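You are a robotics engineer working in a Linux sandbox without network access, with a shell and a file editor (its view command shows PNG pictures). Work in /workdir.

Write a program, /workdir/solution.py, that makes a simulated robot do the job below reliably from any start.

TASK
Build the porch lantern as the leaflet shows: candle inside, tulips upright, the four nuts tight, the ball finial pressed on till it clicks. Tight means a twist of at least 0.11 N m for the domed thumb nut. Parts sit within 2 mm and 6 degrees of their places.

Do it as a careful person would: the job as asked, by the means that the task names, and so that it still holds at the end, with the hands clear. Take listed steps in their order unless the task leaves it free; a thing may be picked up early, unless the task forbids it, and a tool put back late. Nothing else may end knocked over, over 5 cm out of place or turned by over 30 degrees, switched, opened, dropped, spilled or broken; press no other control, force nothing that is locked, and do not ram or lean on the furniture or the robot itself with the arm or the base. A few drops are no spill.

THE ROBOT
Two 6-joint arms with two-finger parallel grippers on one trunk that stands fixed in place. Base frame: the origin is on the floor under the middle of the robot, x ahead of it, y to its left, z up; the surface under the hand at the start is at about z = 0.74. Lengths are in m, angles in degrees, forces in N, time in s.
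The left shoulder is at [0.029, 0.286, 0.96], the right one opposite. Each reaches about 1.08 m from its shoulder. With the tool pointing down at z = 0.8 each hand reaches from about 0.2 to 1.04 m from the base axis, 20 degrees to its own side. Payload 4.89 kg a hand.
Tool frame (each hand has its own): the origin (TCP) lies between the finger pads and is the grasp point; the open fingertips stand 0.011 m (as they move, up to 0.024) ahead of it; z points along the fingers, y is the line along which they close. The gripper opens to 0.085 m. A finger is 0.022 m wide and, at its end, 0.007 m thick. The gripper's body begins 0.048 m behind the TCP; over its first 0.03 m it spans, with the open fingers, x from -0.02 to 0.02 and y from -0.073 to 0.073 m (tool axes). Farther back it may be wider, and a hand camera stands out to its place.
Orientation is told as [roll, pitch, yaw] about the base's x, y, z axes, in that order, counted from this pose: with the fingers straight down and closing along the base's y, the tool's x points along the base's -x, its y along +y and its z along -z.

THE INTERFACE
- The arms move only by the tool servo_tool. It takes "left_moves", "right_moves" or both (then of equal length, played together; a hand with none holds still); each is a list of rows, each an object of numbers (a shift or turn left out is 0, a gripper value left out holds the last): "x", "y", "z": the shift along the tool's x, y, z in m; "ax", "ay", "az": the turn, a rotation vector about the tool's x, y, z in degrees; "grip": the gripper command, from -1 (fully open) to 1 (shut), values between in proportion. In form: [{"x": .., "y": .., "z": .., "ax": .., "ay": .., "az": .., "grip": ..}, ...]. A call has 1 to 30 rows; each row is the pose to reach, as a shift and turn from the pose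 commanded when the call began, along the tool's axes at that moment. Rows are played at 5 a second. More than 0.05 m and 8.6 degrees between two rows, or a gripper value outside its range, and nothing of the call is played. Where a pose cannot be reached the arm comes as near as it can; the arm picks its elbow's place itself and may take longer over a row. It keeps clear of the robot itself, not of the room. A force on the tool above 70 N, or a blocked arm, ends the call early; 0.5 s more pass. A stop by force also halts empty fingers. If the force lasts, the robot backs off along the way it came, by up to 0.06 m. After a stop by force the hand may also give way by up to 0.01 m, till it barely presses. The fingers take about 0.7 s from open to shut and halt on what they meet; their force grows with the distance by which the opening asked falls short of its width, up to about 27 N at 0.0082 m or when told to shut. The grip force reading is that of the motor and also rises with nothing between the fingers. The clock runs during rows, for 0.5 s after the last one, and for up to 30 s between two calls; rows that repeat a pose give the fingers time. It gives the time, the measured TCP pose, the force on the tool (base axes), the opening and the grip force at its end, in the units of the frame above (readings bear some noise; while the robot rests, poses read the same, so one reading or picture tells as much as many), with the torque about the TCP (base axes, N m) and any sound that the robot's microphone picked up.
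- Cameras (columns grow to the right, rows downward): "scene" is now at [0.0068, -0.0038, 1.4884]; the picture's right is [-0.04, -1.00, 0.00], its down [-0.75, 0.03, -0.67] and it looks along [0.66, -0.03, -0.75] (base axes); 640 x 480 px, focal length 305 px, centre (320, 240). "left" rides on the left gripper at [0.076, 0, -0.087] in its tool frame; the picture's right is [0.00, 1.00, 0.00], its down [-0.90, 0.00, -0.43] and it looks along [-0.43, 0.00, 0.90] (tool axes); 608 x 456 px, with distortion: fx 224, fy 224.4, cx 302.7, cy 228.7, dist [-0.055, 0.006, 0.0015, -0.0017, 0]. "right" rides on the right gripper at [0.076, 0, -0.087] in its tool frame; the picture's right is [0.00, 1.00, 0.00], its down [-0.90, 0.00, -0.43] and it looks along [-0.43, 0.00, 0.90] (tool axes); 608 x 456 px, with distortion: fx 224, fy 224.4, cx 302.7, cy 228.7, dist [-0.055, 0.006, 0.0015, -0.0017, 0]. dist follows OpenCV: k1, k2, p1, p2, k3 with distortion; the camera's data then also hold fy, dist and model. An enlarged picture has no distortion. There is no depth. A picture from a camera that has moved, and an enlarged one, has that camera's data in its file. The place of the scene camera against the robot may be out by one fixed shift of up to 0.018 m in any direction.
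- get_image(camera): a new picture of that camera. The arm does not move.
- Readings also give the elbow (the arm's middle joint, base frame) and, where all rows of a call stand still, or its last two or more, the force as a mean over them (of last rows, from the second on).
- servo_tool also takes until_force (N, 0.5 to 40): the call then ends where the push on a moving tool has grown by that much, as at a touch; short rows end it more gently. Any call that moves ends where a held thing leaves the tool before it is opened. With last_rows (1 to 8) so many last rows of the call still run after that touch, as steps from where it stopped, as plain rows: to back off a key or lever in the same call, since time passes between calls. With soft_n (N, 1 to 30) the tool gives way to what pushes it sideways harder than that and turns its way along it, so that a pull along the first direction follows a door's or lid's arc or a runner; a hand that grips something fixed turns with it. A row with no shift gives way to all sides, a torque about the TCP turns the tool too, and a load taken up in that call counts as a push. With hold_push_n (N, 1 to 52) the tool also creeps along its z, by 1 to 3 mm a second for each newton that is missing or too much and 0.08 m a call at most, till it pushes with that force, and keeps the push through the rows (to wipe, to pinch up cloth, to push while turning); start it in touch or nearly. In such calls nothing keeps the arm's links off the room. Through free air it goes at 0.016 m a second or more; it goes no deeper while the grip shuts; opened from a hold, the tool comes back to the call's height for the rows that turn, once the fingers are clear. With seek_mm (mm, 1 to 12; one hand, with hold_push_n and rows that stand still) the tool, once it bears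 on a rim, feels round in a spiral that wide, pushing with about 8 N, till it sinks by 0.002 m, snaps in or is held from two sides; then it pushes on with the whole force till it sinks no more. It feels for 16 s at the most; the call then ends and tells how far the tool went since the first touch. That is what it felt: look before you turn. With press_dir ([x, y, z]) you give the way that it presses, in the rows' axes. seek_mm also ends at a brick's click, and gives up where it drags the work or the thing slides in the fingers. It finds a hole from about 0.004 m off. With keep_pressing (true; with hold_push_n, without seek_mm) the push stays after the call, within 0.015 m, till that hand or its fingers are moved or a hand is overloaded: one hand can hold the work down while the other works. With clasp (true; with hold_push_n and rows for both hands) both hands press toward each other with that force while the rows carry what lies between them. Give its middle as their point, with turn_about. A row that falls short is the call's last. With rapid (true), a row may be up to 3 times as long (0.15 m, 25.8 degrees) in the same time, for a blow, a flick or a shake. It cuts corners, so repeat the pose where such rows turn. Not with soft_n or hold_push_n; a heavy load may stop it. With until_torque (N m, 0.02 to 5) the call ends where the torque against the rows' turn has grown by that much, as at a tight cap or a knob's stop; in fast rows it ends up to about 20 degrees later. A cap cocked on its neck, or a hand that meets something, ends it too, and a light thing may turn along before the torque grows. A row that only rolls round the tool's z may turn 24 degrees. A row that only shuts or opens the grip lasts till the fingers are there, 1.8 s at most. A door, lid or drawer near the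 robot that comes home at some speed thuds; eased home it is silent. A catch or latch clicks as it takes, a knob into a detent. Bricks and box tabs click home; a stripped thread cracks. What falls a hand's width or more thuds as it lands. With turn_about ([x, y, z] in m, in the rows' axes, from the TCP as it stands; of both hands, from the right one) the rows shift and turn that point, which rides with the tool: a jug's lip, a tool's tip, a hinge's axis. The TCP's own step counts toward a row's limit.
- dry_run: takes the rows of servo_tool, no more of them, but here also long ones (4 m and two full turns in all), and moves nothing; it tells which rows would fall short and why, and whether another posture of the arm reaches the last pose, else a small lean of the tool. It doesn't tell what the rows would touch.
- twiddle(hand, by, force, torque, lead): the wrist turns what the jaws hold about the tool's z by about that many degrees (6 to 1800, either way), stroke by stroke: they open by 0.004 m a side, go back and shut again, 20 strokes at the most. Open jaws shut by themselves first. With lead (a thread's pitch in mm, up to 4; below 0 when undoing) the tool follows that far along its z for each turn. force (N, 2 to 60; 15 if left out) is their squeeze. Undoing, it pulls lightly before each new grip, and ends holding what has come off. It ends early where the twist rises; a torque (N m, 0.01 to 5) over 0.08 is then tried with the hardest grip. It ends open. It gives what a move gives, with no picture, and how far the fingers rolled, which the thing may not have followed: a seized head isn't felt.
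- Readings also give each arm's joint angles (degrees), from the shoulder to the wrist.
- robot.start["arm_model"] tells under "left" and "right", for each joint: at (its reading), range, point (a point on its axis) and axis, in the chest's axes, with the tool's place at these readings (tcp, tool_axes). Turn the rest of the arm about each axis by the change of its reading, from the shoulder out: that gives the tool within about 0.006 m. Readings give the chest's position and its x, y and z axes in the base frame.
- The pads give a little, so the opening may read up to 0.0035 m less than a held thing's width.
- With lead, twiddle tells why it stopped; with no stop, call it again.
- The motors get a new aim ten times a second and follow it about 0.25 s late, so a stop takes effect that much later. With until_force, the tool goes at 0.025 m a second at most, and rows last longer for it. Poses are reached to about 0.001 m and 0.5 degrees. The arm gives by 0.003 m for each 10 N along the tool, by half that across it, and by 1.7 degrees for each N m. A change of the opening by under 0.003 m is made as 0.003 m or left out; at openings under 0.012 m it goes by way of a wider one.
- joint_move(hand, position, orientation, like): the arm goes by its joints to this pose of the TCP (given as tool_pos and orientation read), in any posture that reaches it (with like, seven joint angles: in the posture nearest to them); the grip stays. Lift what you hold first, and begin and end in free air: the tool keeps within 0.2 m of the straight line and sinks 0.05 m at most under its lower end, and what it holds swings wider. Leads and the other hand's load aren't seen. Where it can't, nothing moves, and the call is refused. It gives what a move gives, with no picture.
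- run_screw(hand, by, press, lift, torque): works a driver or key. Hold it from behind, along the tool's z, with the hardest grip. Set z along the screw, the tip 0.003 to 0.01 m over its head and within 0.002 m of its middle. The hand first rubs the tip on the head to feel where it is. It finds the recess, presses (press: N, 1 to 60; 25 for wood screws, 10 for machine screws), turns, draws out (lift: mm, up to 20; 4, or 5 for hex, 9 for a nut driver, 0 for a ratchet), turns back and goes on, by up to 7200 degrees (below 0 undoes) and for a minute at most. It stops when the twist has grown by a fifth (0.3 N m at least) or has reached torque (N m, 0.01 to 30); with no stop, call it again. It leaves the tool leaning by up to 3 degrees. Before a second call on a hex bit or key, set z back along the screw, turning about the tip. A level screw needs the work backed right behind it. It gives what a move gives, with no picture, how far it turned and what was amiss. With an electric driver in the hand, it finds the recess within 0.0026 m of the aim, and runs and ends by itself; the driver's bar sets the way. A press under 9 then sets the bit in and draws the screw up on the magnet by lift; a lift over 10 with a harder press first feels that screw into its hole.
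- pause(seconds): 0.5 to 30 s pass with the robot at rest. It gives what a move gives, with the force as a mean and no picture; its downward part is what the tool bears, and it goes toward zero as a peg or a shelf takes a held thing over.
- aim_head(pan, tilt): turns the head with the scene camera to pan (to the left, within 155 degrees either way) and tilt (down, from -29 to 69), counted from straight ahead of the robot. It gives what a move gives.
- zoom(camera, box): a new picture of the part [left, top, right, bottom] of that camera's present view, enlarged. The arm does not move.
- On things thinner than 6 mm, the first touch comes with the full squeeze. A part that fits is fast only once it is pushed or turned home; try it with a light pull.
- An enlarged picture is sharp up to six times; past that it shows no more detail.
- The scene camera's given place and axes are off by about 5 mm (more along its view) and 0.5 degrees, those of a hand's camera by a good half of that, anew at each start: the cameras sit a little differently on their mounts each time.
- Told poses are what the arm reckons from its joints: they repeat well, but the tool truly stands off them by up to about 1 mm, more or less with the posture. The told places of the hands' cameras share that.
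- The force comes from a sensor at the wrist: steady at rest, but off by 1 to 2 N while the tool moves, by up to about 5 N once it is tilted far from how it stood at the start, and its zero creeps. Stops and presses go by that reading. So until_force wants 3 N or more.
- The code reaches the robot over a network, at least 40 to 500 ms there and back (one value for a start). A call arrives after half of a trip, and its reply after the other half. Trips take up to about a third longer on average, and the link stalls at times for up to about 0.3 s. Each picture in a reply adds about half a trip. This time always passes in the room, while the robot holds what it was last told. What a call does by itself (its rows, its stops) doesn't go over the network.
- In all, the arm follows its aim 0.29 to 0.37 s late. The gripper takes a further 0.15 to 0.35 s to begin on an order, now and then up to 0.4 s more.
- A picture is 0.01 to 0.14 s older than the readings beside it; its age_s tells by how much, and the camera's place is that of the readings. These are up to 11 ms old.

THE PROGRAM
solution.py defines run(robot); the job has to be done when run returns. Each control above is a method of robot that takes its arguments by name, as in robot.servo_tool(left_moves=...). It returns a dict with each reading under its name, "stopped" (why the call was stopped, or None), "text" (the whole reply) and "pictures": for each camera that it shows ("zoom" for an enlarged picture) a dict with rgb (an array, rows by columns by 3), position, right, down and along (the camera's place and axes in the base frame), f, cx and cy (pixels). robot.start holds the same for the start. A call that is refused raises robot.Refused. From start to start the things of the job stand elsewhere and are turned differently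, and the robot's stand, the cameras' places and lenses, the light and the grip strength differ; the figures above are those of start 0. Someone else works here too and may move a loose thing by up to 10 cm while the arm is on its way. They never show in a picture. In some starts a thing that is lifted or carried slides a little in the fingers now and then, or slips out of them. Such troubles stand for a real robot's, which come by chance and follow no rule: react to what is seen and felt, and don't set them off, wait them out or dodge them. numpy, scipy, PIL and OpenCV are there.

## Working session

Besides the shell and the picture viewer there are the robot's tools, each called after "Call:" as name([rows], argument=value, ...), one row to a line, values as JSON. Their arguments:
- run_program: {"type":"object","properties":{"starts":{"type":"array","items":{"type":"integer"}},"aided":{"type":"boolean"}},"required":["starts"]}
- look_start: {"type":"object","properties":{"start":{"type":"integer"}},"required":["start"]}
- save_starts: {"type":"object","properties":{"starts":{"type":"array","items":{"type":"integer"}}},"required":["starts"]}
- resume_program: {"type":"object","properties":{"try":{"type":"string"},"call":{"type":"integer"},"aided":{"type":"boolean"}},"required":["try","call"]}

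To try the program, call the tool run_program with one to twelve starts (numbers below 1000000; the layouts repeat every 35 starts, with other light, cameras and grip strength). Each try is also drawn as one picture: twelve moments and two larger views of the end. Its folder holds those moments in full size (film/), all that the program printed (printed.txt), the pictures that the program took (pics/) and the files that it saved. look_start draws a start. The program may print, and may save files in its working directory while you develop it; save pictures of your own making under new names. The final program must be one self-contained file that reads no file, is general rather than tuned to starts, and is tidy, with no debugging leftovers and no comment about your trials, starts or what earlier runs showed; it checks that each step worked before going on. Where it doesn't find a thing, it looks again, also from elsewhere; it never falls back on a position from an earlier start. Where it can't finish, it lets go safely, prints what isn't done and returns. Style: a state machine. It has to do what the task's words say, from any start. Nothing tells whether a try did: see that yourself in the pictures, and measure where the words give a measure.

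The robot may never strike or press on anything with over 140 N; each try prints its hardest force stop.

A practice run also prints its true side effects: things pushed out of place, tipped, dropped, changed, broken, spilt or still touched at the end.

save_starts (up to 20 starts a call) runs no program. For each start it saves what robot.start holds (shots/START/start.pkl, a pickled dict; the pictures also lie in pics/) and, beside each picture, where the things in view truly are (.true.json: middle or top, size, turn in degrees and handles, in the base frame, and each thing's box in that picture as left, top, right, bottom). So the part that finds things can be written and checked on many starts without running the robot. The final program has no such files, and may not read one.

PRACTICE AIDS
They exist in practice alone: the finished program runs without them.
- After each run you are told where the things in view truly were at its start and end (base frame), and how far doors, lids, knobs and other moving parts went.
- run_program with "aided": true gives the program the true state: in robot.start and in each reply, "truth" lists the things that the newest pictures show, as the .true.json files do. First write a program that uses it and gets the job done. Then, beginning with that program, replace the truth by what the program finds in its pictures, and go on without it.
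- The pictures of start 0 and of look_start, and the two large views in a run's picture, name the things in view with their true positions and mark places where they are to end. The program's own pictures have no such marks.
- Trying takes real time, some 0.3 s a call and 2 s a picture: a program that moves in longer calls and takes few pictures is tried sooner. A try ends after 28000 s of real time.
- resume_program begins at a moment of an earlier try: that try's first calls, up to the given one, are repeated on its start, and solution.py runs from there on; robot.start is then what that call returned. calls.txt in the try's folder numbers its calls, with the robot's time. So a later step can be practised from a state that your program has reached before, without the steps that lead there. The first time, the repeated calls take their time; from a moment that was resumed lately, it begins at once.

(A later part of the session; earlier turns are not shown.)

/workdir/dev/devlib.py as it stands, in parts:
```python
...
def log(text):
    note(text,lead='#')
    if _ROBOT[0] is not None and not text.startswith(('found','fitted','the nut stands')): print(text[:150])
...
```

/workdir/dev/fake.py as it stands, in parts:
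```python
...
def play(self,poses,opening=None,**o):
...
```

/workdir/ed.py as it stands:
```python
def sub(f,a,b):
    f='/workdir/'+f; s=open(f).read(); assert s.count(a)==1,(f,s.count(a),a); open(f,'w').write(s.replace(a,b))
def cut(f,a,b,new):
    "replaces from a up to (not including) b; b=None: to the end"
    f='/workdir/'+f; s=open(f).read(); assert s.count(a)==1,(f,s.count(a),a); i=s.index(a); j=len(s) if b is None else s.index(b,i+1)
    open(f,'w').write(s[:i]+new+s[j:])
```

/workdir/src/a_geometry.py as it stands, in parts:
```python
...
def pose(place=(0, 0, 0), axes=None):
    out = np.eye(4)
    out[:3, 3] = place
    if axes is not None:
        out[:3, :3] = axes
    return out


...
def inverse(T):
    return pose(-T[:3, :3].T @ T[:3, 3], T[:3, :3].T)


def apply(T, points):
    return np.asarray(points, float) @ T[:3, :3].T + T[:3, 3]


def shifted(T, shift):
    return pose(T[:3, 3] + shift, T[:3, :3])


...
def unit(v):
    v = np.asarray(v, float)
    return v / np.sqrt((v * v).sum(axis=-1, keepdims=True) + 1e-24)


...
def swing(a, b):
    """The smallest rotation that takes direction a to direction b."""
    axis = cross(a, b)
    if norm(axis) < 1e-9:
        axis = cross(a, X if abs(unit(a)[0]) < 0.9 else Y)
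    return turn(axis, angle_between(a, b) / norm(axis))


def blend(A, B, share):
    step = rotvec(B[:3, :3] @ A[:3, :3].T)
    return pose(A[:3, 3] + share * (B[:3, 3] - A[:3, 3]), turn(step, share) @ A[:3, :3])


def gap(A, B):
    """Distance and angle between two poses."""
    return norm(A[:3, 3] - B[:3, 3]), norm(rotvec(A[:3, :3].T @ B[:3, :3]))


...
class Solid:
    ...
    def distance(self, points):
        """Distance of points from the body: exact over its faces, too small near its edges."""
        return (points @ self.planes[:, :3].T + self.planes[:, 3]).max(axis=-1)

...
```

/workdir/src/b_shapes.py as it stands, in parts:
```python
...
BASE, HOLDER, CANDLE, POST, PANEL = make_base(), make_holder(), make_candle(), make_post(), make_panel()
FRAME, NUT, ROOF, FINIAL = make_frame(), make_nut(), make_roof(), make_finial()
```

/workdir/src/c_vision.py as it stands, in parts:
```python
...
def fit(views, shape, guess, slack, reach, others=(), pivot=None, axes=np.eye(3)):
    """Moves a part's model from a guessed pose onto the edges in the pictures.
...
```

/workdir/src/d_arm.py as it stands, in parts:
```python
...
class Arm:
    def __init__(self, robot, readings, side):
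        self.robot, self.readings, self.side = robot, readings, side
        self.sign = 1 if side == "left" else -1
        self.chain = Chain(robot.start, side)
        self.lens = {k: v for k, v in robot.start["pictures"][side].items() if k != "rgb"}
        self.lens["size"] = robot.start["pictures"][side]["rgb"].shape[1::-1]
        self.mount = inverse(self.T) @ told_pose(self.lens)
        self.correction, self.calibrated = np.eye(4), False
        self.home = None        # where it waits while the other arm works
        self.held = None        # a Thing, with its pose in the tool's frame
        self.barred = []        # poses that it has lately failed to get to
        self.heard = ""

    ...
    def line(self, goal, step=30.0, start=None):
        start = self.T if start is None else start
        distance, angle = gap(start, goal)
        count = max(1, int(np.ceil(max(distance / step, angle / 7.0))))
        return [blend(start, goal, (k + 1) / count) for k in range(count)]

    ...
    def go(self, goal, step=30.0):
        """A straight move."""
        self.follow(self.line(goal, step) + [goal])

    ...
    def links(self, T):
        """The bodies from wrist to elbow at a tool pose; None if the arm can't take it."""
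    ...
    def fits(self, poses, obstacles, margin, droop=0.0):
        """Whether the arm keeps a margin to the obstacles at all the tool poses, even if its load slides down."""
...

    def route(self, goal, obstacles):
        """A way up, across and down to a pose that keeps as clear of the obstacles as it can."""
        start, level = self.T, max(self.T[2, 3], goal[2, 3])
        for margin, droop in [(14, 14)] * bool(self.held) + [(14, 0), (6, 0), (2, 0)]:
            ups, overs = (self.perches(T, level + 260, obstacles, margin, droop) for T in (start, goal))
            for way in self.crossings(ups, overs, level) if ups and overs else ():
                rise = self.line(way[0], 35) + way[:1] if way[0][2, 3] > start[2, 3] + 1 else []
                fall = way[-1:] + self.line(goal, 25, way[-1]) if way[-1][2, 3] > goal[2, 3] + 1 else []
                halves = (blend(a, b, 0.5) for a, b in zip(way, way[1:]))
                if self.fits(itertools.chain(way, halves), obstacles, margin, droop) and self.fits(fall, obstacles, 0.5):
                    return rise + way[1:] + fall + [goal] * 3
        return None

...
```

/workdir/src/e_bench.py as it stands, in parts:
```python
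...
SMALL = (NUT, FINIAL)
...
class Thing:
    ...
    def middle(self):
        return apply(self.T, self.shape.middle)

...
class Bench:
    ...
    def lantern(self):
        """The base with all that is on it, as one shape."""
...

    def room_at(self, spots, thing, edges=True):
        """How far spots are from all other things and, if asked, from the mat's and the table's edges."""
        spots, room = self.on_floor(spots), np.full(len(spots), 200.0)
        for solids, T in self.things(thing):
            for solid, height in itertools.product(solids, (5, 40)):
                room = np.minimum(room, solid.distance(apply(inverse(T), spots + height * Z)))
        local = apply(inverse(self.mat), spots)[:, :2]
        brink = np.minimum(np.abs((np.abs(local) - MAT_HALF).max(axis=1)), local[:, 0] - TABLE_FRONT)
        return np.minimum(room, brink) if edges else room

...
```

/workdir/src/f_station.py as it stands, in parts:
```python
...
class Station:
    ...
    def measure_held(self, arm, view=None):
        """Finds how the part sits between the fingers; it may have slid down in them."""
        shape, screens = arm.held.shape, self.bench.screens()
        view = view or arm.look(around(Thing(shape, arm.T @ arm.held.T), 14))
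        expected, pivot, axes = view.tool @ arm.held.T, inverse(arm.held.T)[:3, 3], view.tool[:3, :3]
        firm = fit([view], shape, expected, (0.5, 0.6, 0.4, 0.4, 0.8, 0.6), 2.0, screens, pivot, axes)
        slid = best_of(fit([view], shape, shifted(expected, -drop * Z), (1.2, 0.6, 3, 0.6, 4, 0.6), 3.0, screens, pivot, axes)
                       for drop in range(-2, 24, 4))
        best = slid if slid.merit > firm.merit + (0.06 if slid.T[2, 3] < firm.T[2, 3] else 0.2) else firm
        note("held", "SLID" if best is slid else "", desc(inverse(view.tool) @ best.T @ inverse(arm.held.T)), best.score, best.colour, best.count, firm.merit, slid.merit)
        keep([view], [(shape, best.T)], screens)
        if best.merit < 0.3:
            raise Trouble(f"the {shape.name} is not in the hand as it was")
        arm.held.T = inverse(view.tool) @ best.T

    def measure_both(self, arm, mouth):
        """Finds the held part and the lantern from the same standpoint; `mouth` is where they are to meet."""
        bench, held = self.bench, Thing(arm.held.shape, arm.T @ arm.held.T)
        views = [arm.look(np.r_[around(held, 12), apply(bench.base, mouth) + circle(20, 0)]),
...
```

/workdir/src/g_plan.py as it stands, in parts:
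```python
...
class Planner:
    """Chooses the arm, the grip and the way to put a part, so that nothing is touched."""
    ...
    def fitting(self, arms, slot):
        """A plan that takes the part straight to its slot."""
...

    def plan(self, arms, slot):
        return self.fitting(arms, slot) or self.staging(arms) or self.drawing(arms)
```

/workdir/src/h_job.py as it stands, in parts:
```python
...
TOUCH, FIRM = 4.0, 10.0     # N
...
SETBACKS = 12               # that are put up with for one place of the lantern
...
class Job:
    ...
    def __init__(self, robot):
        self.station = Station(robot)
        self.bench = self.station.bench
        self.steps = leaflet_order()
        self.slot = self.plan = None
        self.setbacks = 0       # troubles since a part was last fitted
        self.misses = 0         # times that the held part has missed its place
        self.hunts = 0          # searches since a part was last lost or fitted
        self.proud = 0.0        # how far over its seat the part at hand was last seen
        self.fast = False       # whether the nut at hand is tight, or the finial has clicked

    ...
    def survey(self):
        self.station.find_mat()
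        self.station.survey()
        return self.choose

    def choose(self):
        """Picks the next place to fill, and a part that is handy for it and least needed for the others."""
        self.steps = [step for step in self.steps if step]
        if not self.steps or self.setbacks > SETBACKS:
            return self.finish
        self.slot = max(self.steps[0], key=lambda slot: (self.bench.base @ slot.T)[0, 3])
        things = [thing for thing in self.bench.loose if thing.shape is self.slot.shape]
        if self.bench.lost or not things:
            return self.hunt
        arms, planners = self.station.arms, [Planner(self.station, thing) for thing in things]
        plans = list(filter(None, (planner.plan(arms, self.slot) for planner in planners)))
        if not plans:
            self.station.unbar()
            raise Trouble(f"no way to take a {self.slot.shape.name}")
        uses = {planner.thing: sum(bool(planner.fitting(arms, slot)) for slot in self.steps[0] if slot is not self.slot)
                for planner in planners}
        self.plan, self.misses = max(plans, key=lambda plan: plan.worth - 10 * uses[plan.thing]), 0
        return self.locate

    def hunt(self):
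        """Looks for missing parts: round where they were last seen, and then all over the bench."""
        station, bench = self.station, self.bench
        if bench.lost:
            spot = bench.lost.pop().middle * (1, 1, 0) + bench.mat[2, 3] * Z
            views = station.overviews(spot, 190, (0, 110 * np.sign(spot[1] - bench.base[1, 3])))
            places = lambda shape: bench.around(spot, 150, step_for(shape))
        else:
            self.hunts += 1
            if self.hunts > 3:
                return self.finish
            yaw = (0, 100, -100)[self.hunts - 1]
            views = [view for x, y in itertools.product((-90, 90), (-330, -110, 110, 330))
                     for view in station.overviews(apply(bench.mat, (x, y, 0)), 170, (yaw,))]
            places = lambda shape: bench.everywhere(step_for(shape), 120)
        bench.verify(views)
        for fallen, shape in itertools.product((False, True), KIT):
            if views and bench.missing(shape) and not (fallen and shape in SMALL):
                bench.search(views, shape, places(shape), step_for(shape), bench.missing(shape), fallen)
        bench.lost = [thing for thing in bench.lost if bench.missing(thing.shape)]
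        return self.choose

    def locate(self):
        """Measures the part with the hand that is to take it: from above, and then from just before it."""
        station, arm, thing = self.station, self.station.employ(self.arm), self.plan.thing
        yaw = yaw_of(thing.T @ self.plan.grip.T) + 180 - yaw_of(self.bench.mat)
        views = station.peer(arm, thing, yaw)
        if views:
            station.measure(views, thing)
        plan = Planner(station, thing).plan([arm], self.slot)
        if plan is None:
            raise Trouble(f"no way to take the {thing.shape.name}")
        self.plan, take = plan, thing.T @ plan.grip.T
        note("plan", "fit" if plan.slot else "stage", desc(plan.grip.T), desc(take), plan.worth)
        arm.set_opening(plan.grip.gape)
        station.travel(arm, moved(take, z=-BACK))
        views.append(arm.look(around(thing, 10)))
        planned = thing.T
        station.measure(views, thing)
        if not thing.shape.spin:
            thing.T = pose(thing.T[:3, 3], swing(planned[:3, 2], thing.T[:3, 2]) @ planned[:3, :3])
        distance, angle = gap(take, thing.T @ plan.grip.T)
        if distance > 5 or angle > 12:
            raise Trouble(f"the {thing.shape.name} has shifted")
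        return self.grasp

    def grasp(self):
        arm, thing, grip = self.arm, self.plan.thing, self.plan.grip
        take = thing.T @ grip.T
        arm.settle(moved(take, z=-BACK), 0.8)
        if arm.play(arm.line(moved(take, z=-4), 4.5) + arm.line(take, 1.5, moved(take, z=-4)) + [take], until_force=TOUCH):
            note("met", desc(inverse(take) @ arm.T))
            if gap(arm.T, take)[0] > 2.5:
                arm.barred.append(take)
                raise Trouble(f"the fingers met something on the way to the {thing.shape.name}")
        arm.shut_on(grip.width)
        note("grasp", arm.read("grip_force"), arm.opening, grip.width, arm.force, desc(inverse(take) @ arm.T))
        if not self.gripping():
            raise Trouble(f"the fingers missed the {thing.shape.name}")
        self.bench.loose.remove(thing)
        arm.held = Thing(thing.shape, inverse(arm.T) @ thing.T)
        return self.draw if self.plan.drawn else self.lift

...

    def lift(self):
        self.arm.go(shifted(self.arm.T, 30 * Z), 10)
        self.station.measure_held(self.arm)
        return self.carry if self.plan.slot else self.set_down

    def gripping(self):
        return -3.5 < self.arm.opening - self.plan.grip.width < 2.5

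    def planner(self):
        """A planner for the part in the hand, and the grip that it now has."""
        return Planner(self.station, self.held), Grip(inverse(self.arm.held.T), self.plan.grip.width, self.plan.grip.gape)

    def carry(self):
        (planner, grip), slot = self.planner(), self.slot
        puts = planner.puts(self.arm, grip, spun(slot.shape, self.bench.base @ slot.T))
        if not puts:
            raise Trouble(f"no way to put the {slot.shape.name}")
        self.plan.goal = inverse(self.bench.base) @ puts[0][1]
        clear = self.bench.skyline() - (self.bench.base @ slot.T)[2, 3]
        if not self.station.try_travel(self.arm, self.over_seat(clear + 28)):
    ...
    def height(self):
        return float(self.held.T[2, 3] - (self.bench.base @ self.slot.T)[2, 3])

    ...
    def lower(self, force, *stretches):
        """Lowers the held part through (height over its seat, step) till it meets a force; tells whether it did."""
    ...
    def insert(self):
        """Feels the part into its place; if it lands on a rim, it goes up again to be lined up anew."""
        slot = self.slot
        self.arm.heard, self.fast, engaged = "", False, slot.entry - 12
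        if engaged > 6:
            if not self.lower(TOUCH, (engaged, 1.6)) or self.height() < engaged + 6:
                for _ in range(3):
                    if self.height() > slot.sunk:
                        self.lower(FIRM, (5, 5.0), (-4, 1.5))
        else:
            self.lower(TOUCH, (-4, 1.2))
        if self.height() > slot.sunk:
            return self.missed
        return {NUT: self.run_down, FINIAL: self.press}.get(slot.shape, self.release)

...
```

View /workdir/tmp/a.png

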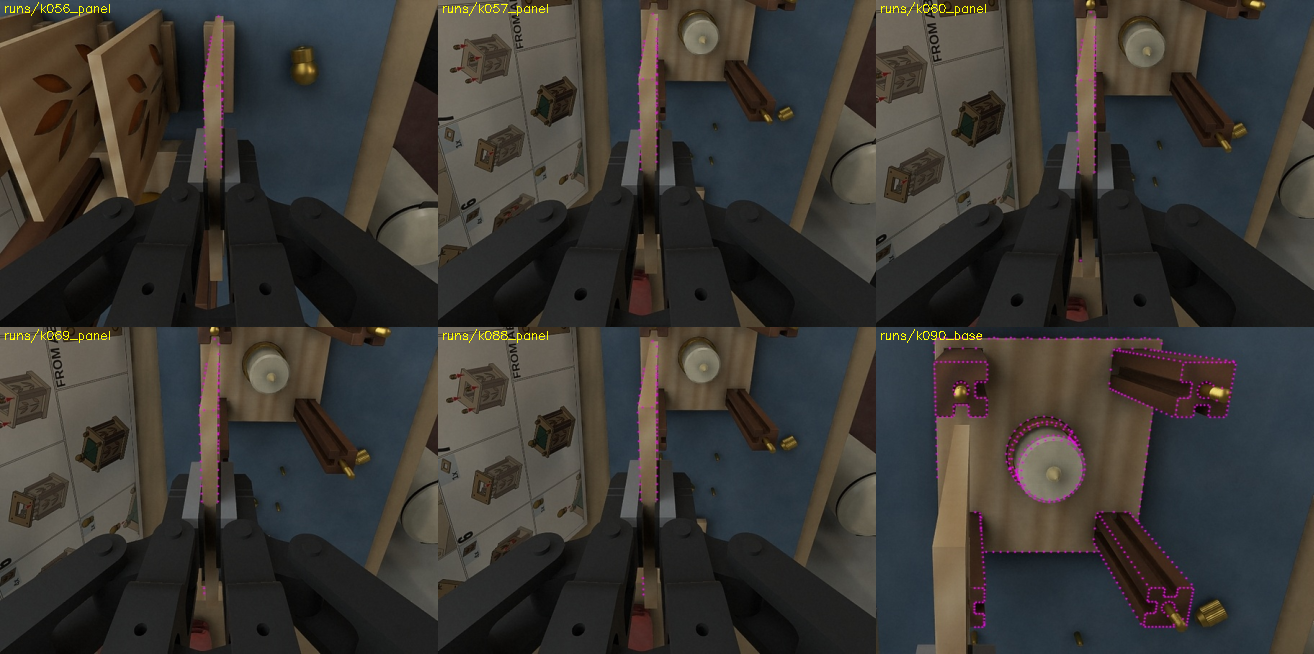

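```bash
cd /workdir; cat > dev/stat.py <<'P'
import sys,glob,re,collections,numpy as np
np.set_printoptions(precision=2,suppress=True,linewidth=200)
held=collections.defaultdict(list); tries=collections.defaultdict(list); low=collections.defaultdict(list); nuts=[]
for f in sorted(g for p in sys.argv[1:] for g in glob.glob(f'/workdir/runs/{p}*/log.txt')):
    st=None; n=0; last=None
    for l in open(f):
        m=re.match(r' \[\d+ t=\d+ k\d+\] (\w+) ?(\w*)',l)
        if m:
            st,sh=m.groups()
            if st=='insert': n+=1
            if st in('release','run_down','press') and n: tries[sh].append(n); low[sh].append(last); n=0
        elif '. held' in l and st in('lift','align') and n==0 and 'SLID' not in l:
            held[sh,st].append([float(x) for x in l.split('[')[1].split(']')[0].split()])
        elif '. lower' in l: last=float(l.split()[3])
        elif 'nut stands' in l: nuts.append(float(l.split()[4]))
        elif 'SLID' in l or 'left the tool' in l: print(f.split('/')[3],st,sh,l.strip()[:100])
for k,v in held.items(): print(k,len(v),np.mean(v,0),np.std(v,0))
for k,v in tries.items(): print(k,sorted(collections.Counter(v).items()),'final height',np.percentile(low[k],[0,10,50,90,100]))
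print(sorted(collections.Counter(nuts).items()))
P
mv dev/stat.py dev/tally.py; python3 dev/tally.py 027 025 | grep -v ^025
```

```text
027_start35 lift finial . held SLID [-2.41 -0.15 -0.35  0.04  6.04  0.1 ] 0.74 0.96 31 0.66 0.74
027_start36 align panel . held SLID [ 1.03  0.09  2.12  0.15 -0.56  0.03] 0.84 1.0 50 0.77 0.84
027_start36 align panel . held SLID [-1.07 -0.14  0.44  0.08 -2.46  0.02] 0.83 1.0 51 0.73 0.83
027_start36 align frame . held SLID [-0.91  0.43  0.71 -2.19 -0.13 -0.05] 0.86 0.96 147 0.46 0.86
027_start38 lift post . held SLID [-1.19 -0.63 14.13 -0.09  0.37 -0.08] 0.87 1.0 78 0.37 0.87
027_start38 lift panel . held SLID [-0.16  0.35 23.09  0.24  1.84 -0.  ] 0.76 0.84 39 0.66 0.76
027_start38 align panel . held SLID [ 0.5   0.08  7.43 -0.06 -0.63 -0.06] 0.87 0.88 33 0.7 0.87
027_start38 align frame . held SLID [-0.22  0.01  5.33 -0.07 -0.09 -0.06] 0.85 1.0 147 0.35 0.85
027_start38 set_down nut # set_down: the left arm stopped in row 18 (left hand): the held thing left the tool; the commanded 
027_start38 lift finial . held SLID [-0.72  0.48 -0.61  0.01  1.56  0.01] 0.8 0.85 38 0.68 0.8
027_start43 align holder . held SLID [ 0.09 -0.01 -0.01 -0.02 -0.38  0.  ] 0.77 0.97 85 0.71 0.77
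027_start45 align holder . held SLID [-0.32  0.06  0.72  0.06 -0.47 -0.02] 0.78 0.98 75 0.7 0.78
('holder', 'lift') 14 [-0.19  0.   -0.07 -0.01  0.3  -0.  ] [0.16 0.38 0.22 0.09 0.28 0.01]
('holder', 'align') 26 [-0.01  0.    0.01  0.02 -0.01 -0.  ] [0.13 0.05 0.08 0.07 0.16 0.  ]
('candle', 'lift') 15 [-0.11  0.25 -0.14  0.03  0.    0.  ] [0.1  0.3  0.37 0.08 0.05 0.01]
('candle', 'align') 30 [ 0.01  0.   -0.01  0.01 -0.   -0.  ] [0.08 0.02 0.11 0.05 0.05 0.  ]
('post', 'lift') 58 [-0.14 -0.02 -0.06 -0.05  0.02 -0.  ] [0.18 0.4  0.16 0.17 0.1  0.12]
('post', 'align') 60 [-0.08 -0.02  0.03 -0.03  0.01  0.04] [0.08 0.1  0.06 0.1  0.07 0.07]
('panel', 'lift') 60 [ 0.    0.01  0.01  0.03 -0.02 -0.01] [0.12 0.26 0.03 0.12 0.06 0.17]
('panel', 'align') 59 [ 0.01 -0.    0.01  0.    0.02  0.01] [0.09 0.05 0.03 0.07 0.11 0.08]
('frame', 'lift') 15 [-0.07 -0.32  0.02 -0.02  0.02  0.04] [0.21 0.45 0.22 0.08 0.06 0.09]
('frame', 'align') 14 [-0.07  0.03  0.03  0.01  0.06 -0.02] [0.07 0.05 0.15 0.05 0.31 0.04]
('nut', 'lift') 141 [-0.02  0.01 -0.04  0.   -0.06 -0.  ] [0.19 0.37 0.11 0.03 0.27 0.02]
('nut', 'align') 60 [ 0.08  0.   -0.01  0.   -0.19  0.  ] [0.07 0.03 0.06 0.02 0.07 0.  ]
('roof', 'lift') 15 [-0.02  0.05 -0.33 -0.01  0.07 -0.14] [0.21 0.29 0.36 0.16 0.21 1.  ]
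('roof', 'align') 15 [ 0.17  0.01 -0.28  0.    0.06 -0.05] [0.1  0.05 0.15 0.1  0.12 0.17]
('finial', 'lift') 30 [-0.15  0.08 -0.2  -0.01  0.    0.03] [0.17 0.23 0.13 0.06 0.17 0.1 ]
('finial', 'align') 14 [ 0.08  0.02 -0.13  0.01 -0.    0.  ] [0.08 0.08 0.12 0.05 0.13 0.  ]
holder [(1, 14), (2, 1)] final height [-0.41 -0.2   0.07  0.39  0.58]
candle [(1, 15)] final height [-0.46  0.02  0.15  0.72  1.33]
post [(1, 59), (2, 1)] final height [-1.37 -0.95 -0.34  0.27  0.94]
panel [(1, 55), (2, 2), (3, 1), (6, 1), (9, 1)] final height [-1.15 -0.37 -0.07  0.29  2.28]
frame [(1, 15)] final height [-0.65 -0.59 -0.11  0.68  0.92]
nut [(1, 54), (2, 3), (3, 1), (4, 1), (7, 1)] final height [4.   4.35 4.85 6.13 6.45]
roof [(1, 11), (2, 4)] final height [0.4  0.66 1.02 1.26 1.44]
finial [(1, 14)] final height [1.74 2.06 2.22 2.61 2.68]
[(0.13, 1), (0.15, 8), (0.16, 7), (0.17, 6), (0.18, 5), (0.19, 3), (0.2, 1), (0.21, 1), (0.22, 2), (0.24, 1), (0.26, 1)]
```

```bash
cd /workdir; cat > dev/miss.py <<'P'
import sys,glob,re
for f in sorted(g for p in sys.argv[2:] for g in glob.glob(f'/workdir/runs/{p}*/log.txt')):
    L=[l.rstrip() for l in open(f) if 'verify' not in l]; buf=[]; n=0
    for l in L:
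        m=re.match(r' \[\d+ t=\d+ k\d+\] (\w+) ?(\w*)',l)
        if m and m[1]=='grasp': buf=[]; n=0
        if m and m[1]=='insert': n+=1
        if not m or m[1] in('grasp','align'): buf.append(l)
        if m and m[1] in('release','run_down','press') and n:
            if n>=3 and m[2]==sys.argv[1] and not (n==9): print('==',f); print('\n'.join(b[:125] for b in buf if 'lantern' not in b))
            n=0
P
python3 dev/miss.py nut 027; python3 dev/miss.py panel 027
```

```text
== /workdir/runs/027_start38/log.txt
 [309 t=669 k100] grasp nut left
  . grasp 27.0 14.8 16.2 [-0.2 -0.5  0.7] [-0.33 -0.03 -0.12  0.1   0.01  0.28]
  . held  [-0.23 -0.09 -0.18  0.04 -0.28  0.  ] 0.77 0.95 46 0.77 0.8
 [316 t=684 k101] align nut left
  . held  [ 0.58 -0.02  0.38  0.02 -0.18  0.  ] 0.82 0.94 47 0.82 0.84
  . align 1.23 0.55 27.86
  . lower True 9.87 [-0.9 -1.3  0.6] [ 0.1  -0.03  0.01]
 [325 t=694 k104] align nut left
  . held  [ 0.06 -0.02  0.07  0.01 -0.31  0.  ] 0.82 0.94 46 0.82 0.83
  . align 0.23 0.32 8.09
  . lower True 9.49 [-0.3 -0.5 -0.4] [ 0.07 -0.05  0.  ]
 [330 t=700 k107] align nut left
  . held  [ 0.03  0.02  0.04  0.   -0.22  0.  ] 0.83 0.92 47 0.83 0.84
  . align 0.89 0.4 8.35
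  . lower True 5.76 [-0.2 -1.   0.7] [ 0.07 -0.05  0.02]
== /workdir/runs/027_start42/log.txt
 [431 t=1204 k132] grasp nut left
  . grasp 33.8 14.7 16.2 [-0.3  0.4  0.5] [-0.35 -0.43  0.01 -0.44 -0.17 -0.  ]
  . held  [ 0.16 -0.16  0.1   0.04 -0.14 -0.  ] 0.81 0.95 45 0.81 0.82
 [438 t=1218 k133] align nut left
  . held  [ 0.07 -0.04  0.03  0.04 -0.2  -0.  ] 0.78 0.93 45 0.78 0.78
  . align 1.23 0.4 39.47
  . lower True 10.27 [-1.3  1.   1.4] [-0.06 -0.06  0.03]
 [443 t=1224 k136] align nut left
  . held  [ 0.04 -0.   -0.02  0.02 -0.12 -0.  ] 0.79 0.94 45 0.79 0.79
  . align 0.32 0.27 7.38
  . lower True 8.58 [-2.2  1.   0.3] [-0.11  0.04  0.01]
 [452 t=1234 k139] align nut left
  . held  [ 0.1  -0.03  0.01  0.02 -0.18 -0.  ] 0.79 0.95 45 0.79 0.81
  . align 1.51 0.28 9.27
  . lower True 9.87 [-0.8  0.6  0.4] [-0.1   0.    0.02]
 [459 t=1242 k142] align nut left
  . held  [ 0.03  0.01 -0.03  0.   -0.08 -0.  ] 0.77 0.95 45 0.77 0.79
  . align 1.76 0.44 7.8
  . lower True 10.8 [-0.6  0.8  1.1] [-0.06  0.    0.03]
 [466 t=1249 k145] align nut left
  . held  [-0.    0.    0.    0.   -0.13 -0.  ] 0.79 0.94 45 0.79 0.79
  . align 1.31 0.47 7.5
  . lower True 10.1 [-1.1  0.   1. ] [-0.05 -0.01  0.02]
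 [471 t=1254 k148] align nut left
  . held  [ 0.03 -0.04 -0.01  0.   -0.06 -0.  ] 0.81 0.94 45 0.81 0.81
  . align 1.81 0.3 8.11
  . lower True 9.41 [-0.5  0.4  0.1] [-0.05 -0.08  0.01]
 [476 t=1259 k151] align nut left
  . held  [ 0.07  0.02 -0.01  0.   -0.09 -0.  ] 0.79 0.95 45 0.79 0.79
  . align 1.55 0.18 8.22
  . lower True 6.11 [0.1 0.5 1.1] [-0.09 -0.03  0.03]
== /workdir/runs/027_start36/log.txt
 [309 t=674 k114] grasp panel right
  . grasp 24.4 4.9 5.2 [-0.2 -0.2 -0.2] [-0.15 -0.04 -0.55 -0.12  0.02 -0.47]
  . held  [ 0.15 -0.12  0.02  0.08 -0.   -0.29] 0.75 1.0 50 0.75 0.78
 [316 t=691 k115] align panel right
  . held  [ 0.   -0.2   0.01  0.19 -0.02  0.23] 0.86 0.99 50 0.86 0.87
  . align 1.54 0.49 47.25
  . lower True 116.84 [-0.2 -0.4  0.7] [ 0.07 -0.01  0.02]
 [321 t=698 k118] align panel right
  . held  [ 0.01 -0.04  0.01  0.01 -0.01  0.1 ] 0.87 1.0 50 0.87 0.87
  . align 0.62 0.16 8.12
  . lower True 117.13 [-0.1 -0.2  0.2] [-0.03 -0.01  0.02]
 [327 t=706 k121] align panel right
  . held  [-0.04  0.02 -0.02  0.   -0.04 -0.01] 0.87 1.0 50 0.87 0.87
  . align 1.3 0.14 8.14
  . lower True 115.64 [-0.1  0.2  0.8] [ 0.06 -0.08  0.  ]
 [332 t=712 k124] align panel right
  . held  [ 0.2   0.06  0.03 -0.03  0.45  0.01] 0.87 1.0 51 0.87 0.88
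  . align 3.16 0.48 7.62
  . held  [-0.09 -0.03 -0.02  0.03 -0.3  -0.03] 0.88 1.0 51 0.88 0.89
  . align 0.61 0.34 5.03
  . lower True 115.83 [ 0.6  0.1 -0.3] [-0.04  0.01  0.  ]
 [344 t=728 k130] align panel right
  . held  [-0.06  0.03 -0.02  0.01 -0.09 -0.04] 0.88 1.0 50 0.88 0.88
  . align 1.76 0.3 8.24
  . lower True 117.14 [-0.2  0.2  0.7] [-0.05 -0.03  0.01]
 [350 t=735 k133] align panel right
  . held  [ 0.01 -0.08  0.01 -0.03 -0.03  0.09] 0.88 0.99 51 0.88 0.88
  . align 1.97 0.22 7.63
  . lower False 104.93 [ 0.  -0.1 -0.7] [ 0.02 -0.08  0.01]
  . lower True -0.07 [0.1 0.  0.6] [ 0.03 -0.09  0.  ]
== /workdir/runs/027_start45/log.txt
 [189 t=425 k56] grasp panel right
  . grasp 19.1 4.7 5.2 [-0.7 -0.7  0.4] [-0.23 -0.11 -0.71 -0.03  0.4  -0.05]
  . held  [ 0.    0.03  0.02  0.01 -0.03 -0.1 ] 0.92 1.0 42 0.92 0.93
 [196 t=440 k57] align panel right
  . held  [ 0.1   0.03  0.02 -0.06  0.47 -0.03] 0.73 1.0 47 0.73 0.7
  . align 2.74 0.26 48.72
  . held  [ 0.11  0.02  0.04 -0.04  0.09 -0.06] 0.67 0.97 47 0.67 0.69
  . align 1.14 0.36 5.09
  . lower True 114.78 [-0.3  0.2 -1.2] [-0.03 -0.04 -0.01]
 [209 t=455 k63] align panel right
  . held  [ 0.16 -0.04  0.04  0.01  0.38  0.05] 0.69 0.98 48 0.69 0.7
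  . align 1.55 0.37 7.34
  . lower True 115.44 [ 0.1 -0.4 -0.2] [-0.04  0.03  0.  ]
 [218 t=466 k66] align panel right
  . held  [ 0.14  0.03  0.05 -0.03  0.33 -0.02] 0.66 0.98 48 0.66 0.68
  . align 1.11 0.58 8.1
  . lower False 105.29 [ 0.2 -1.5 -0.2] [-0.03  0.02 -0.03]
  . lower False -0.21 [-0.9  0.2  8.2] [-0.13  0.09 -0.02]
```

```bash
cd /workdir; python3 - <<'P'
from ed import *
# anchor
f='src/f_station.py'
sub(f,'''        """Finds how the part sits between the fingers; it may have slid down in them."""''','''        """Finds how the part sits between the fingers: about as it was taken, unless it has slid down in them."""''')
sub(f,'''        expected, pivot, axes = view.tool @ arm.held.T, inverse(arm.held.T)[:3, 3], view.tool[:3, :3]
        firm = fit([view], shape, expected, (0.5, 0.6, 0.4, 0.4, 0.8, 0.6), 2.0, screens, pivot, axes)''','''        expected, pivot, axes = view.tool @ arm.taken, inverse(arm.taken)[:3, 3], view.tool[:3, :3]
        firm = fit([view], shape, expected, (0.5, 0.6, 0.4, 0.4, min(0.8, 35 / shape.radius), 0.6), 2.0, screens, pivot, axes)''')
sub(f,'''        arm.held.T = inverse(view.tool) @ best.T

''','''        arm.held.T = inverse(view.tool) @ best.T
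        if best is slid and gap(best.T, expected)[0] > 2.5:
            arm.taken = arm.held.T

''')
sub(f,"inverse(view.tool) @ best.T @ inverse(arm.held.T)), best.score","inverse(view.tool) @ best.T @ inverse(arm.taken)), best.score")
f='src/d_arm.py'
sub(f,'''        self.barred = []   ''','''        self.taken = None       # that pose as it was when the part was gripped, or when it last slid
        self.barred = []   ''')
sub(f,'''    def route(self, goal, obstacles):
        """A way up, across and down to a pose that keeps as clear of the obstacles as it can."""
        start, level = self.T, max(self.T[2, 3], goal[2, 3])
''','''    def foothold(self, obstacles):
        """The present pose or, if the arm stands at one of its limits there, a pose close by where it doesn't."""
        T = self.T
        inward, plumb = unit((self.chain.points[1] - T[:3, 3]) * (1, 1, 0)), swing(T[:3, 2], -Z) @ T[:3, :3]
        near = (blend(shifted(T, size * way), pose(T[:3, 3] + size * way, plumb), share * size / 100)
                for size, share, way in itertools.product((3, 8, 16, 32), (0, 1), (inward, Z, -inward, -Z)))
        return T if self.links(T) else next((P for P in near if self.fits([P], obstacles, 0.5)), T)

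    def route(self, goal, obstacles):
        """A way up, across and down to a pose that keeps as clear of the obstacles as it can."""
        start, level = self.foothold(obstacles), max(self.T[2, 3], goal[2, 3])
''')
sub(f,'''                rise = self.line(way[0], 35) + way[:1] if way[0][2, 3] > start[2, 3] + 1 else []''','''                rise = self.line(way[0], 35, start) + way[:1] if way[0][2, 3] > start[2, 3] + 1 else []''')
sub(f,'''                    return rise + way[1:] + fall + [goal] * 3''','''                    return self.line(start) + rise + way[1:] + fall + [goal] * 3''')
f='src/h_job.py'
sub(f,'''        arm.held = Thing(thing.shape, inverse(arm.T) @ thing.T)
''','''        arm.taken = inverse(arm.T) @ thing.T
        arm.held = Thing(thing.shape, arm.taken)
''')
cut(f,'    def lift(self):','    def gripping(self):','''    def lift(self):
        self.arm.go(shifted(self.arm.T, 30 * Z), 10)
        self.station.measure_held(self.arm)
        if self.held.T[2, 3] < self.plan.thing.T[2, 3] + 22 and self.setbacks < SETBACKS / 2:
            return self.put_back
        return self.carry if self.plan.slot else self.set_down

    def put_back(self):
        """Lowers a part that has slid far down in the fingers to where it was, to take it anew."""
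        arm, was = self.arm, self.plan.thing.T
        drop = self.held.T[2, 3] - was[2, 3]
        arm.play(arm.line(shifted(arm.T, -(drop + 3) * Z), 1.2), until_force=TOUCH)
        if self.held.T[2, 3] > was[2, 3] + 4:
            arm.go(shifted(arm.T, 20 * Z), 10)
            return self.carry if self.plan.slot else self.set_down
        self.plan.goal = was
        return self.leave

''')
sub(f,'''        else:
            self.lower(TOUCH, (-4, 1.2))
''','''        elif self.lower(TOUCH, (-4, 1.2)) and slot.shape is NUT and slot.sunk < self.height() < slot.entry - 0.5:
            self.lower(FIRM, (-4, 1.2))
''')
# early clearing
sub(f,'''        self.slot = self.plan = None
''','''        self.slot = self.plan = None
        self.crowded = []       # small parts that the lantern would shut in as it grows
''')
sub(f,'''        self.station.survey()
        return self.choose
''','''        self.station.survey()
        self.crowded = [thing for thing in self.bench.loose if thing.shape in SMALL and self.bench.off_lantern(thing) < 60]
        return self.choose
''')
sub(f,'''        if self.bench.lost or not things:
            return self.hunt
''','''        if self.bench.lost or not things:
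            return self.hunt
        for thing in self.crowded if self.slot.shape not in SMALL else ():
            self.plan = Planner(self.station, thing).plan(self.station.arms) if thing in self.bench.loose else None
            if self.plan and self.setbacks < SETBACKS / 2:
                return self.locate
''')
sub(f,'''        plan = Planner(station, thing).plan([arm], self.slot)
''','''        plan = Planner(station, thing).plan([arm], self.slot if self.slot.shape is thing.shape else None)
''')
f='src/g_plan.py'
sub(f,'''    def plan(self, arms, slot):
        return self.fitting(arms, slot) or''','''    def plan(self, arms, slot=None):
        return (slot and self.fitting(arms, slot)) or''')
f='src/e_bench.py'
sub(f,'''    def room_at(self''','''    def off_lantern(self, thing):
        """How far a loose part lies from the lantern's sides."""
        return float(BASE.solids[0].distance(apply(inverse(self.base), thing.middle[None]))[0])

    def room_at(self''')
P
sed -n 1,200p src/a_geometry.py | grep -n "def \|class " ; cd dev; OMP_NUM_THREADS=1 python3 fake.py 0 6 | cut -c1-250
```

```text
6:def turn(axis, angle=1.0):
11:def pose(place=(0, 0, 0), axes=None):
19:def level(x, y, z, yaw=0.0):
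23:def inverse(T):
27:def apply(T, points):
31:def shifted(T, shift):
35:def moved(T, x=0.0, y=0.0, z=0.0):
40:def unit(v):
45:def norm(v):
49:def cross(a, b):
53:def rotvec(R):
57:def angle_between(a, b):
61:def signed_angle(a, b, axis):
66:def yaw_of(T):
70:def wrap(angle, period=360.0):
74:def swing(a, b):
82:def blend(A, B, share):
87:def gap(A, B):
92:def rectangle(hx, hy, z, centre=(0, 0)):
97:def circle(r, z, centre=(0, 0), count=16):
102:class Solid:
105:    def __init__(self, corners):
110:    def distance(self, points):
114:    def hides(self, points, eye, grow):
125:def box(xs, ys, zs):
129:class Bodies:
132:    def __init__(self, placed, sweep=None):
141:    def clearance(self, other, enough, least=-np.inf):
0 | 0 | base | [615.  -6.  87.] | rows | 3972 | grasps | 25 | 22s |  [1351] leave panel left | # the lantern is built
6 | 0 | base | [535.  60. -90.] | rows | 3797 | grasps | 24 | 23s | # the lantern is built
```

```bash
cd /workdir; python3 - <<'P'
from ed import *
f='src/h_job.py'
sub(f,'''        self.crowded = []       # small parts that the lantern would shut in as it grows
''','''        self.clearings = 0      # times that a part was moved away from the lantern before its turn
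''')
sub(f,'''        self.crowded = [thing for thing in self.bench.loose if thing.shape in SMALL and self.bench.off_lantern(thing) < 60]
''','')
sub(f,'''        for thing in self.crowded if self.slot.shape not in SMALL else ():
            self.plan = Planner(self.station, thing).plan(self.station.arms) if thing in self.bench.loose else None
            if self.plan and self.setbacks < SETBACKS / 2:
                return self.locate
''','''        if self.clearing():
            return self.locate
''')
sub(f,'''    def hunt(self):''','''    def clearing(self):
        """Plans to move a small part that the lantern would shut in as it grows; tells whether there is one."""
        for thing in self.bench.crowded() if self.slot.shape not in SMALL and self.clearings < 8 else ():
            self.plan = Planner(self.station, thing).plan(self.station.arms)
            if self.plan:
                self.clearings += 1
                return True
        return False

    def hunt(self):''')
f='src/e_bench.py'
cut(f,'    def off_lantern(self','    def room_at(self','''    def crowded(self):
        """The small parts that lie close to the lantern."""
        return [thing for thing in self.loose if thing.shape in SMALL
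                and BASE.solids[0].distance(apply(inverse(self.base), thing.middle[None]))[0] < 55]

''')
P
cd dev; (OMP_NUM_THREADS=1 python3 u6.py NUT "(-60,170),(-130,130)" 40 6 22 > ../tmp/fa.txt 2>&1 &  OMP_NUM_THREADS=1 python3 u6.py FINIAL "(-60,170),(-130,130)" 40 6 22 > ../tmp/fb.txt 2>&1; wait); cat ../tmp/fa.txt ../tmp/fb.txt | cut -c1-150
```

```text
    6 [ 26. 127.] [521. 186. 749.] 228 (True, 3, ['# the nut stands 0.14 N m'])
    6 [-58. 124.] [437. 184. 749.] 298 (True, 3, ['# the nut stands 0.14 N m'])
    6 [135. -18.] [630.  42. 749.] 226 (False, 0, ['# choose: no way to take a nut'])
    6 [139. -94.] [634. -34. 749.] 158 (True, 3, ['# the nut stands 0.14 N m'])
    6 [144. -12.] [639.  48. 749.] 194 (False, 0, ['# choose: no way to take a nut'])
    6 [-45.  95.] [450. 155. 749.] 298 (True, 3, ['# the nut stands 0.14 N m'])
    6 [ 146. -114.] [641. -55. 749.] 86 (True, 3, ['# the nut stands 0.14 N m'])
    6 [149.  70.] [644. 129. 749.] 192 (False, 0, ['# choose: no way to take a nut'])
    6 [140.  34.] [635.  94. 749.] 143 (False, 0, ['# choose: no way to take a nut'])
    6 [169.  87.] [663. 147. 741.] 21 (True, 5, ['# the nut stands 0.14 N m'])
    6 [-24. 119.] [470. 178. 749.] 355 (True, 3, ['# the nut stands 0.14 N m'])
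    6 [ 46. -98.] [541. -38. 749.] 211 (True, 4, ['# the nut stands 0.14 N m'])
    6 [169.  13.] [664.  73. 741.] 314 (True, 4, ['# the nut stands 0.14 N m'])
    6 [141. 100.] [635. 160. 749.] 282 (True, 3, ['# the nut stands 0.14 N m'])
    6 [128. -15.] [622.  44. 749.] 125 (False, 0, ['# choose: no way to take a nut'])
    6 [-41.  90.] [454. 150. 749.] 325 (True, 3, ['# the nut stands 0.14 N m'])
    6 [-57. -30.] [438.  30. 749.] 86 (True, 3, ['# the nut stands 0.14 N m'])
    6 [-51. -63.] [444.  -3. 749.] 331 (True, 3, ['# the nut stands 0.14 N m'])
    6 [  10. -100.] [504. -40. 749.] 240 (True, 4, ['# the nut stands 0.14 N m'])
    6 [126.  27.] [621.  87. 749.] 90 (False, 0, ['# choose: no way to take a nut'])
    6 [-7. 96.] [488. 156. 749.] 63 (True, 2, ['# the nut stands 0.14 N m'])
    6 [  87. -100.] [582. -40. 749.] 210 (True, 5, ['# the nut stands 0.14 N m'])
    6 [ 56. -99.] [551. -40. 749.] 161 (True, 3, ['# the nut stands 0.14 N m'])
    6 [-40. -87.] [455. -28. 749.] 60 (True, 3, ['# the nut stands 0.14 N m'])
    6 [128.  20.] [623.  79. 749.] 93 (False, 0, ['# choose: no way to take a nut'])
    6 [122.  87.] [617. 147. 749.] 34 (False, 0, ['# choose: no way to take a nut'])
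    6 [135. 109.] [630. 169. 749.] 73 (True, 2, ['# the nut stands 0.14 N m'])
    6 [22. 95.] [517. 154. 749.] 198 (True, 3, ['# the nut stands 0.14 N m'])
    6 [-50. 106.] [445. 165. 749.] 297 (True, 3, ['# the nut stands 0.14 N m'])
    6 [-47.  74.] [448. 134. 749.] 66 (True, 3, ['# the nut stands 0.14 N m'])
    6 [-48. -27.] [446.  33. 749.] 254 (False, 0, ['# choose: no way to take a nut'])
    6 [ -40. -102.] [454. -42. 749.] 199 (True, 3, ['# the nut stands 0.14 N m'])
    6 [83. 88.] [578. 147. 749.] 218 (False, 0, ['# choose: no way to take a nut'])
    6 [148. -59.] [643.   1. 749.] 173 (True, 3, ['# the nut stands 0.14 N m'])
    6 [ 7. 88.] [502. 148. 749.] 291 (True, 3, ['# the nut stands 0.14 N m'])
    6 [145.  -1.] [640.  59. 749.] 203 (False, 0, ['# choose: no way to take a nut'])
    6 [152. -29.] [647.  31. 749.] 28 (False, 0, ['# choose: no way to take a nut'])
    6 [140.  89.] [635. 149. 749.] 221 (False, 0, ['# choose: no way to take a nut'])
    6 [-36.  96.] [459. 156. 749.] 175 (True, 2, ['# the nut stands 0.14 N m'])
    6 [-40. -84.] [455. -24. 749.] 51 (True, 3, ['# the nut stands 0.14 N m'])
6 ok 27 of 40 grasps 2.125 82s
    22 [ 90. -11.] [685. -51. 749.] 356 (True, 2, ['# the nut stands 0.14 N m'])
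    22 [136.  88.] [731.  47. 749.] 19 (True, 3, ['# the nut stands 0.14 N m'])
    22 [68. 28.] [663. -12. 749.] 18 (True, 2, ['# the nut stands 0.14 N m'])
    22 [ 50. -44.] [645. -85. 749.] 78 (True, 4, ['# the nut stands 0.14 N m'])
    22 [123. -21.] [718. -61. 749.] 37 (True, 2, ['# the nut stands 0.14 N m'])
    22 [ 25. 108.] [620.  67. 749.] 140 (True, 2, ['# the nut stands 0.14 N m'])
    22 [ 94. -23.] [688. -63. 749.] 305 (True, 2, ['# the nut stands 0.14 N m'])
    22 [61. 77.] [655.  37. 749.] 203 (True, 3, ['# the nut stands 0.14 N m'])
    22 [ 76. -23.] [671. -63. 749.] 39 (True, 2, ['# the nut stands 0.14 N m'])
    22 [102.  93.] [697.  53. 749.] 261 (True, 3, ['# the nut stands 0.14 N m'])
    22 [67. 41.] [662.   1. 749.] 9 (True, 2, ['# the nut stands 0.14 N m'])
    22 [167.  31.] [762.  -9. 741.] 177 (True, 3, ['# the nut stands 0.14 N m'])
    22 [136. 119.] [731.  79. 749.] 150 (True, 2, ['# the nut stands 0.14 N m'])
    22 [79. 24.] [674. -16. 749.] 173 (True, 3, ['# the nut stands 0.14 N m'])
    22 [ 48. -72.] [ 643. -113.  749.] 68 (True, 3, ['# the nut stands 0.14 N m'])
    22 [128. -55.] [723. -96. 749.] 186 (True, 3, ['# the nut stands 0.14 N m'])
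    22 [117.  87.] [712.  46. 749.] 341 (True, 3, ['# the nut stands 0.14 N m'])
    22 [108. -98.] [ 703. -138.  749.] 348 (True, 3, ['# the nut stands 0.14 N m'])
    22 [85. -9.] [679. -50. 749.] 329 (True, 2, ['# the nut stands 0.14 N m'])
    22 [115.  25.] [710. -15. 749.] 119 (True, 3, ['# the nut stands 0.14 N m'])
    22 [ 55. -26.] [650. -66. 749.] 139 (True, 3, ['# the nut stands 0.14 N m'])
    22 [169.  13.] [764. -28. 741.] 238 (True, 4, ['# the nut stands 0.14 N m'])
    22 [114.  58.] [709.  18. 749.] 357 (True, 3, ['# the nut stands 0.14 N m'])
    22 [98. 20.] [693. -20. 749.] 8 (True, 2, ['# the nut stands 0.14 N m'])
    22 [ 55. -21.] [649. -61. 749.] 51 (True, 2, ['# the nut stands 0.14 N m'])
    22 [137. 129.] [731.  89. 749.] 68 (True, 2, ['# the nut stands 0.14 N m'])
    22 [-30.  93.] [564.  52. 749.] 19 (True, 3, ['# the nut stands 0.14 N m'])
    22 [110. 102.] [705.  61. 749.] 49 (True, 2, ['# the nut stands 0.14 N m'])
    22 [132.  45.] [727.   4. 749.] 26 (True, 3, ['# the nut stands 0.14 N m'])
    22 [63. 76.] [657.  35. 749.] 306 (True, 2, ['# the nut stands 0.14 N m'])
    22 [-51. 118.] [544.  78. 749.] 19 (True, 2, ['# the nut stands 0.14 N m'])
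    22 [71.  1.] [666. -40. 749.] 127 (True, 3, ['# the nut stands 0.14 N m'])
    22 [60. 51.] [655.  11. 749.] 236 (True, 3, ['# the nut stands 0.14 N m'])
    22 [121. -52.] [716. -92. 749.] 46 (True, 2, ['# the nut stands 0.14 N m'])
    22 [129. -38.] [724. -79. 749.] 69 (True, 2, ['# the nut stands 0.14 N m'])
    22 [72. 18.] [667. -22. 749.] 210 (True, 3, ['# the nut stands 0.14 N m'])
    22 [-40.  81.] [555.  41. 749.] 326 (False, 0, ['# choose: no way to take a nut'])
    22 [46. 58.] [641.  18. 749.] 277 (True, 4, ['# the nut stands 0.14 N m'])
    22 [130. -14.] [725. -54. 749.] 215 (True, 3, ['# the nut stands 0.14 N m'])
    22 [153. -23.] [748. -63. 749.] 179 (True, 3, ['# the nut stands 0.14 N m'])
22 ok 39 of 40 grasps 2.575 103s
    6 [135. -18.] [630.  42. 749.] 226 (False, 0, ['# choose: no way to take a finial'])
    6 [144. -12.] [639.  48. 749.] 194 (False, 0, ['# choose: no way to take a finial'])
    6 [-51. -63.] [444.  -3. 749.] 331 (False, 0, ['# choose: no way to take a finial'])
    6 [  10. -100.] [504. -40. 749.] 240 (False, 0, ['# choose: no way to take a finial'])
    6 [  87. -100.] [582. -40. 749.] 210 (False, 0, ['# choose: no way to take a finial'])
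    6 [128.  20.] [623.  79. 749.] 93 (False, 0, ['# choose: no way to take a finial'])
    6 [148. -59.] [643.   1. 749.] 173 (False, 0, ['# choose: no way to take a finial'])
    6 [145.  -1.] [640.  59. 749.] 203 (False, 0, ['# choose: no way to take a finial'])
    6 [144.  57.] [639. 116. 749.] 355 (False, 0, ['# choose: no way to take a finial'])
    6 [153.  30.] [648.  89. 749.] 194 (False, 0, ['# choose: no way to take a finial'])
    6 [144.   6.] [638.  66. 749.] 101 (False, 0, ['# choose: no way to take a finial'])
    6 [168.  51.] [663. 110. 741.] 93 (False, 0, ['# choose: no way to take a finial'])
6 ok 28 of 40 grasps 2.05 64s
    22 [-40.  81.] [555.  41. 749.] 326 (False, 0, ['# choose: no way to take a finial'])
22 ok 39 of 40 grasps 2.45 77s
```

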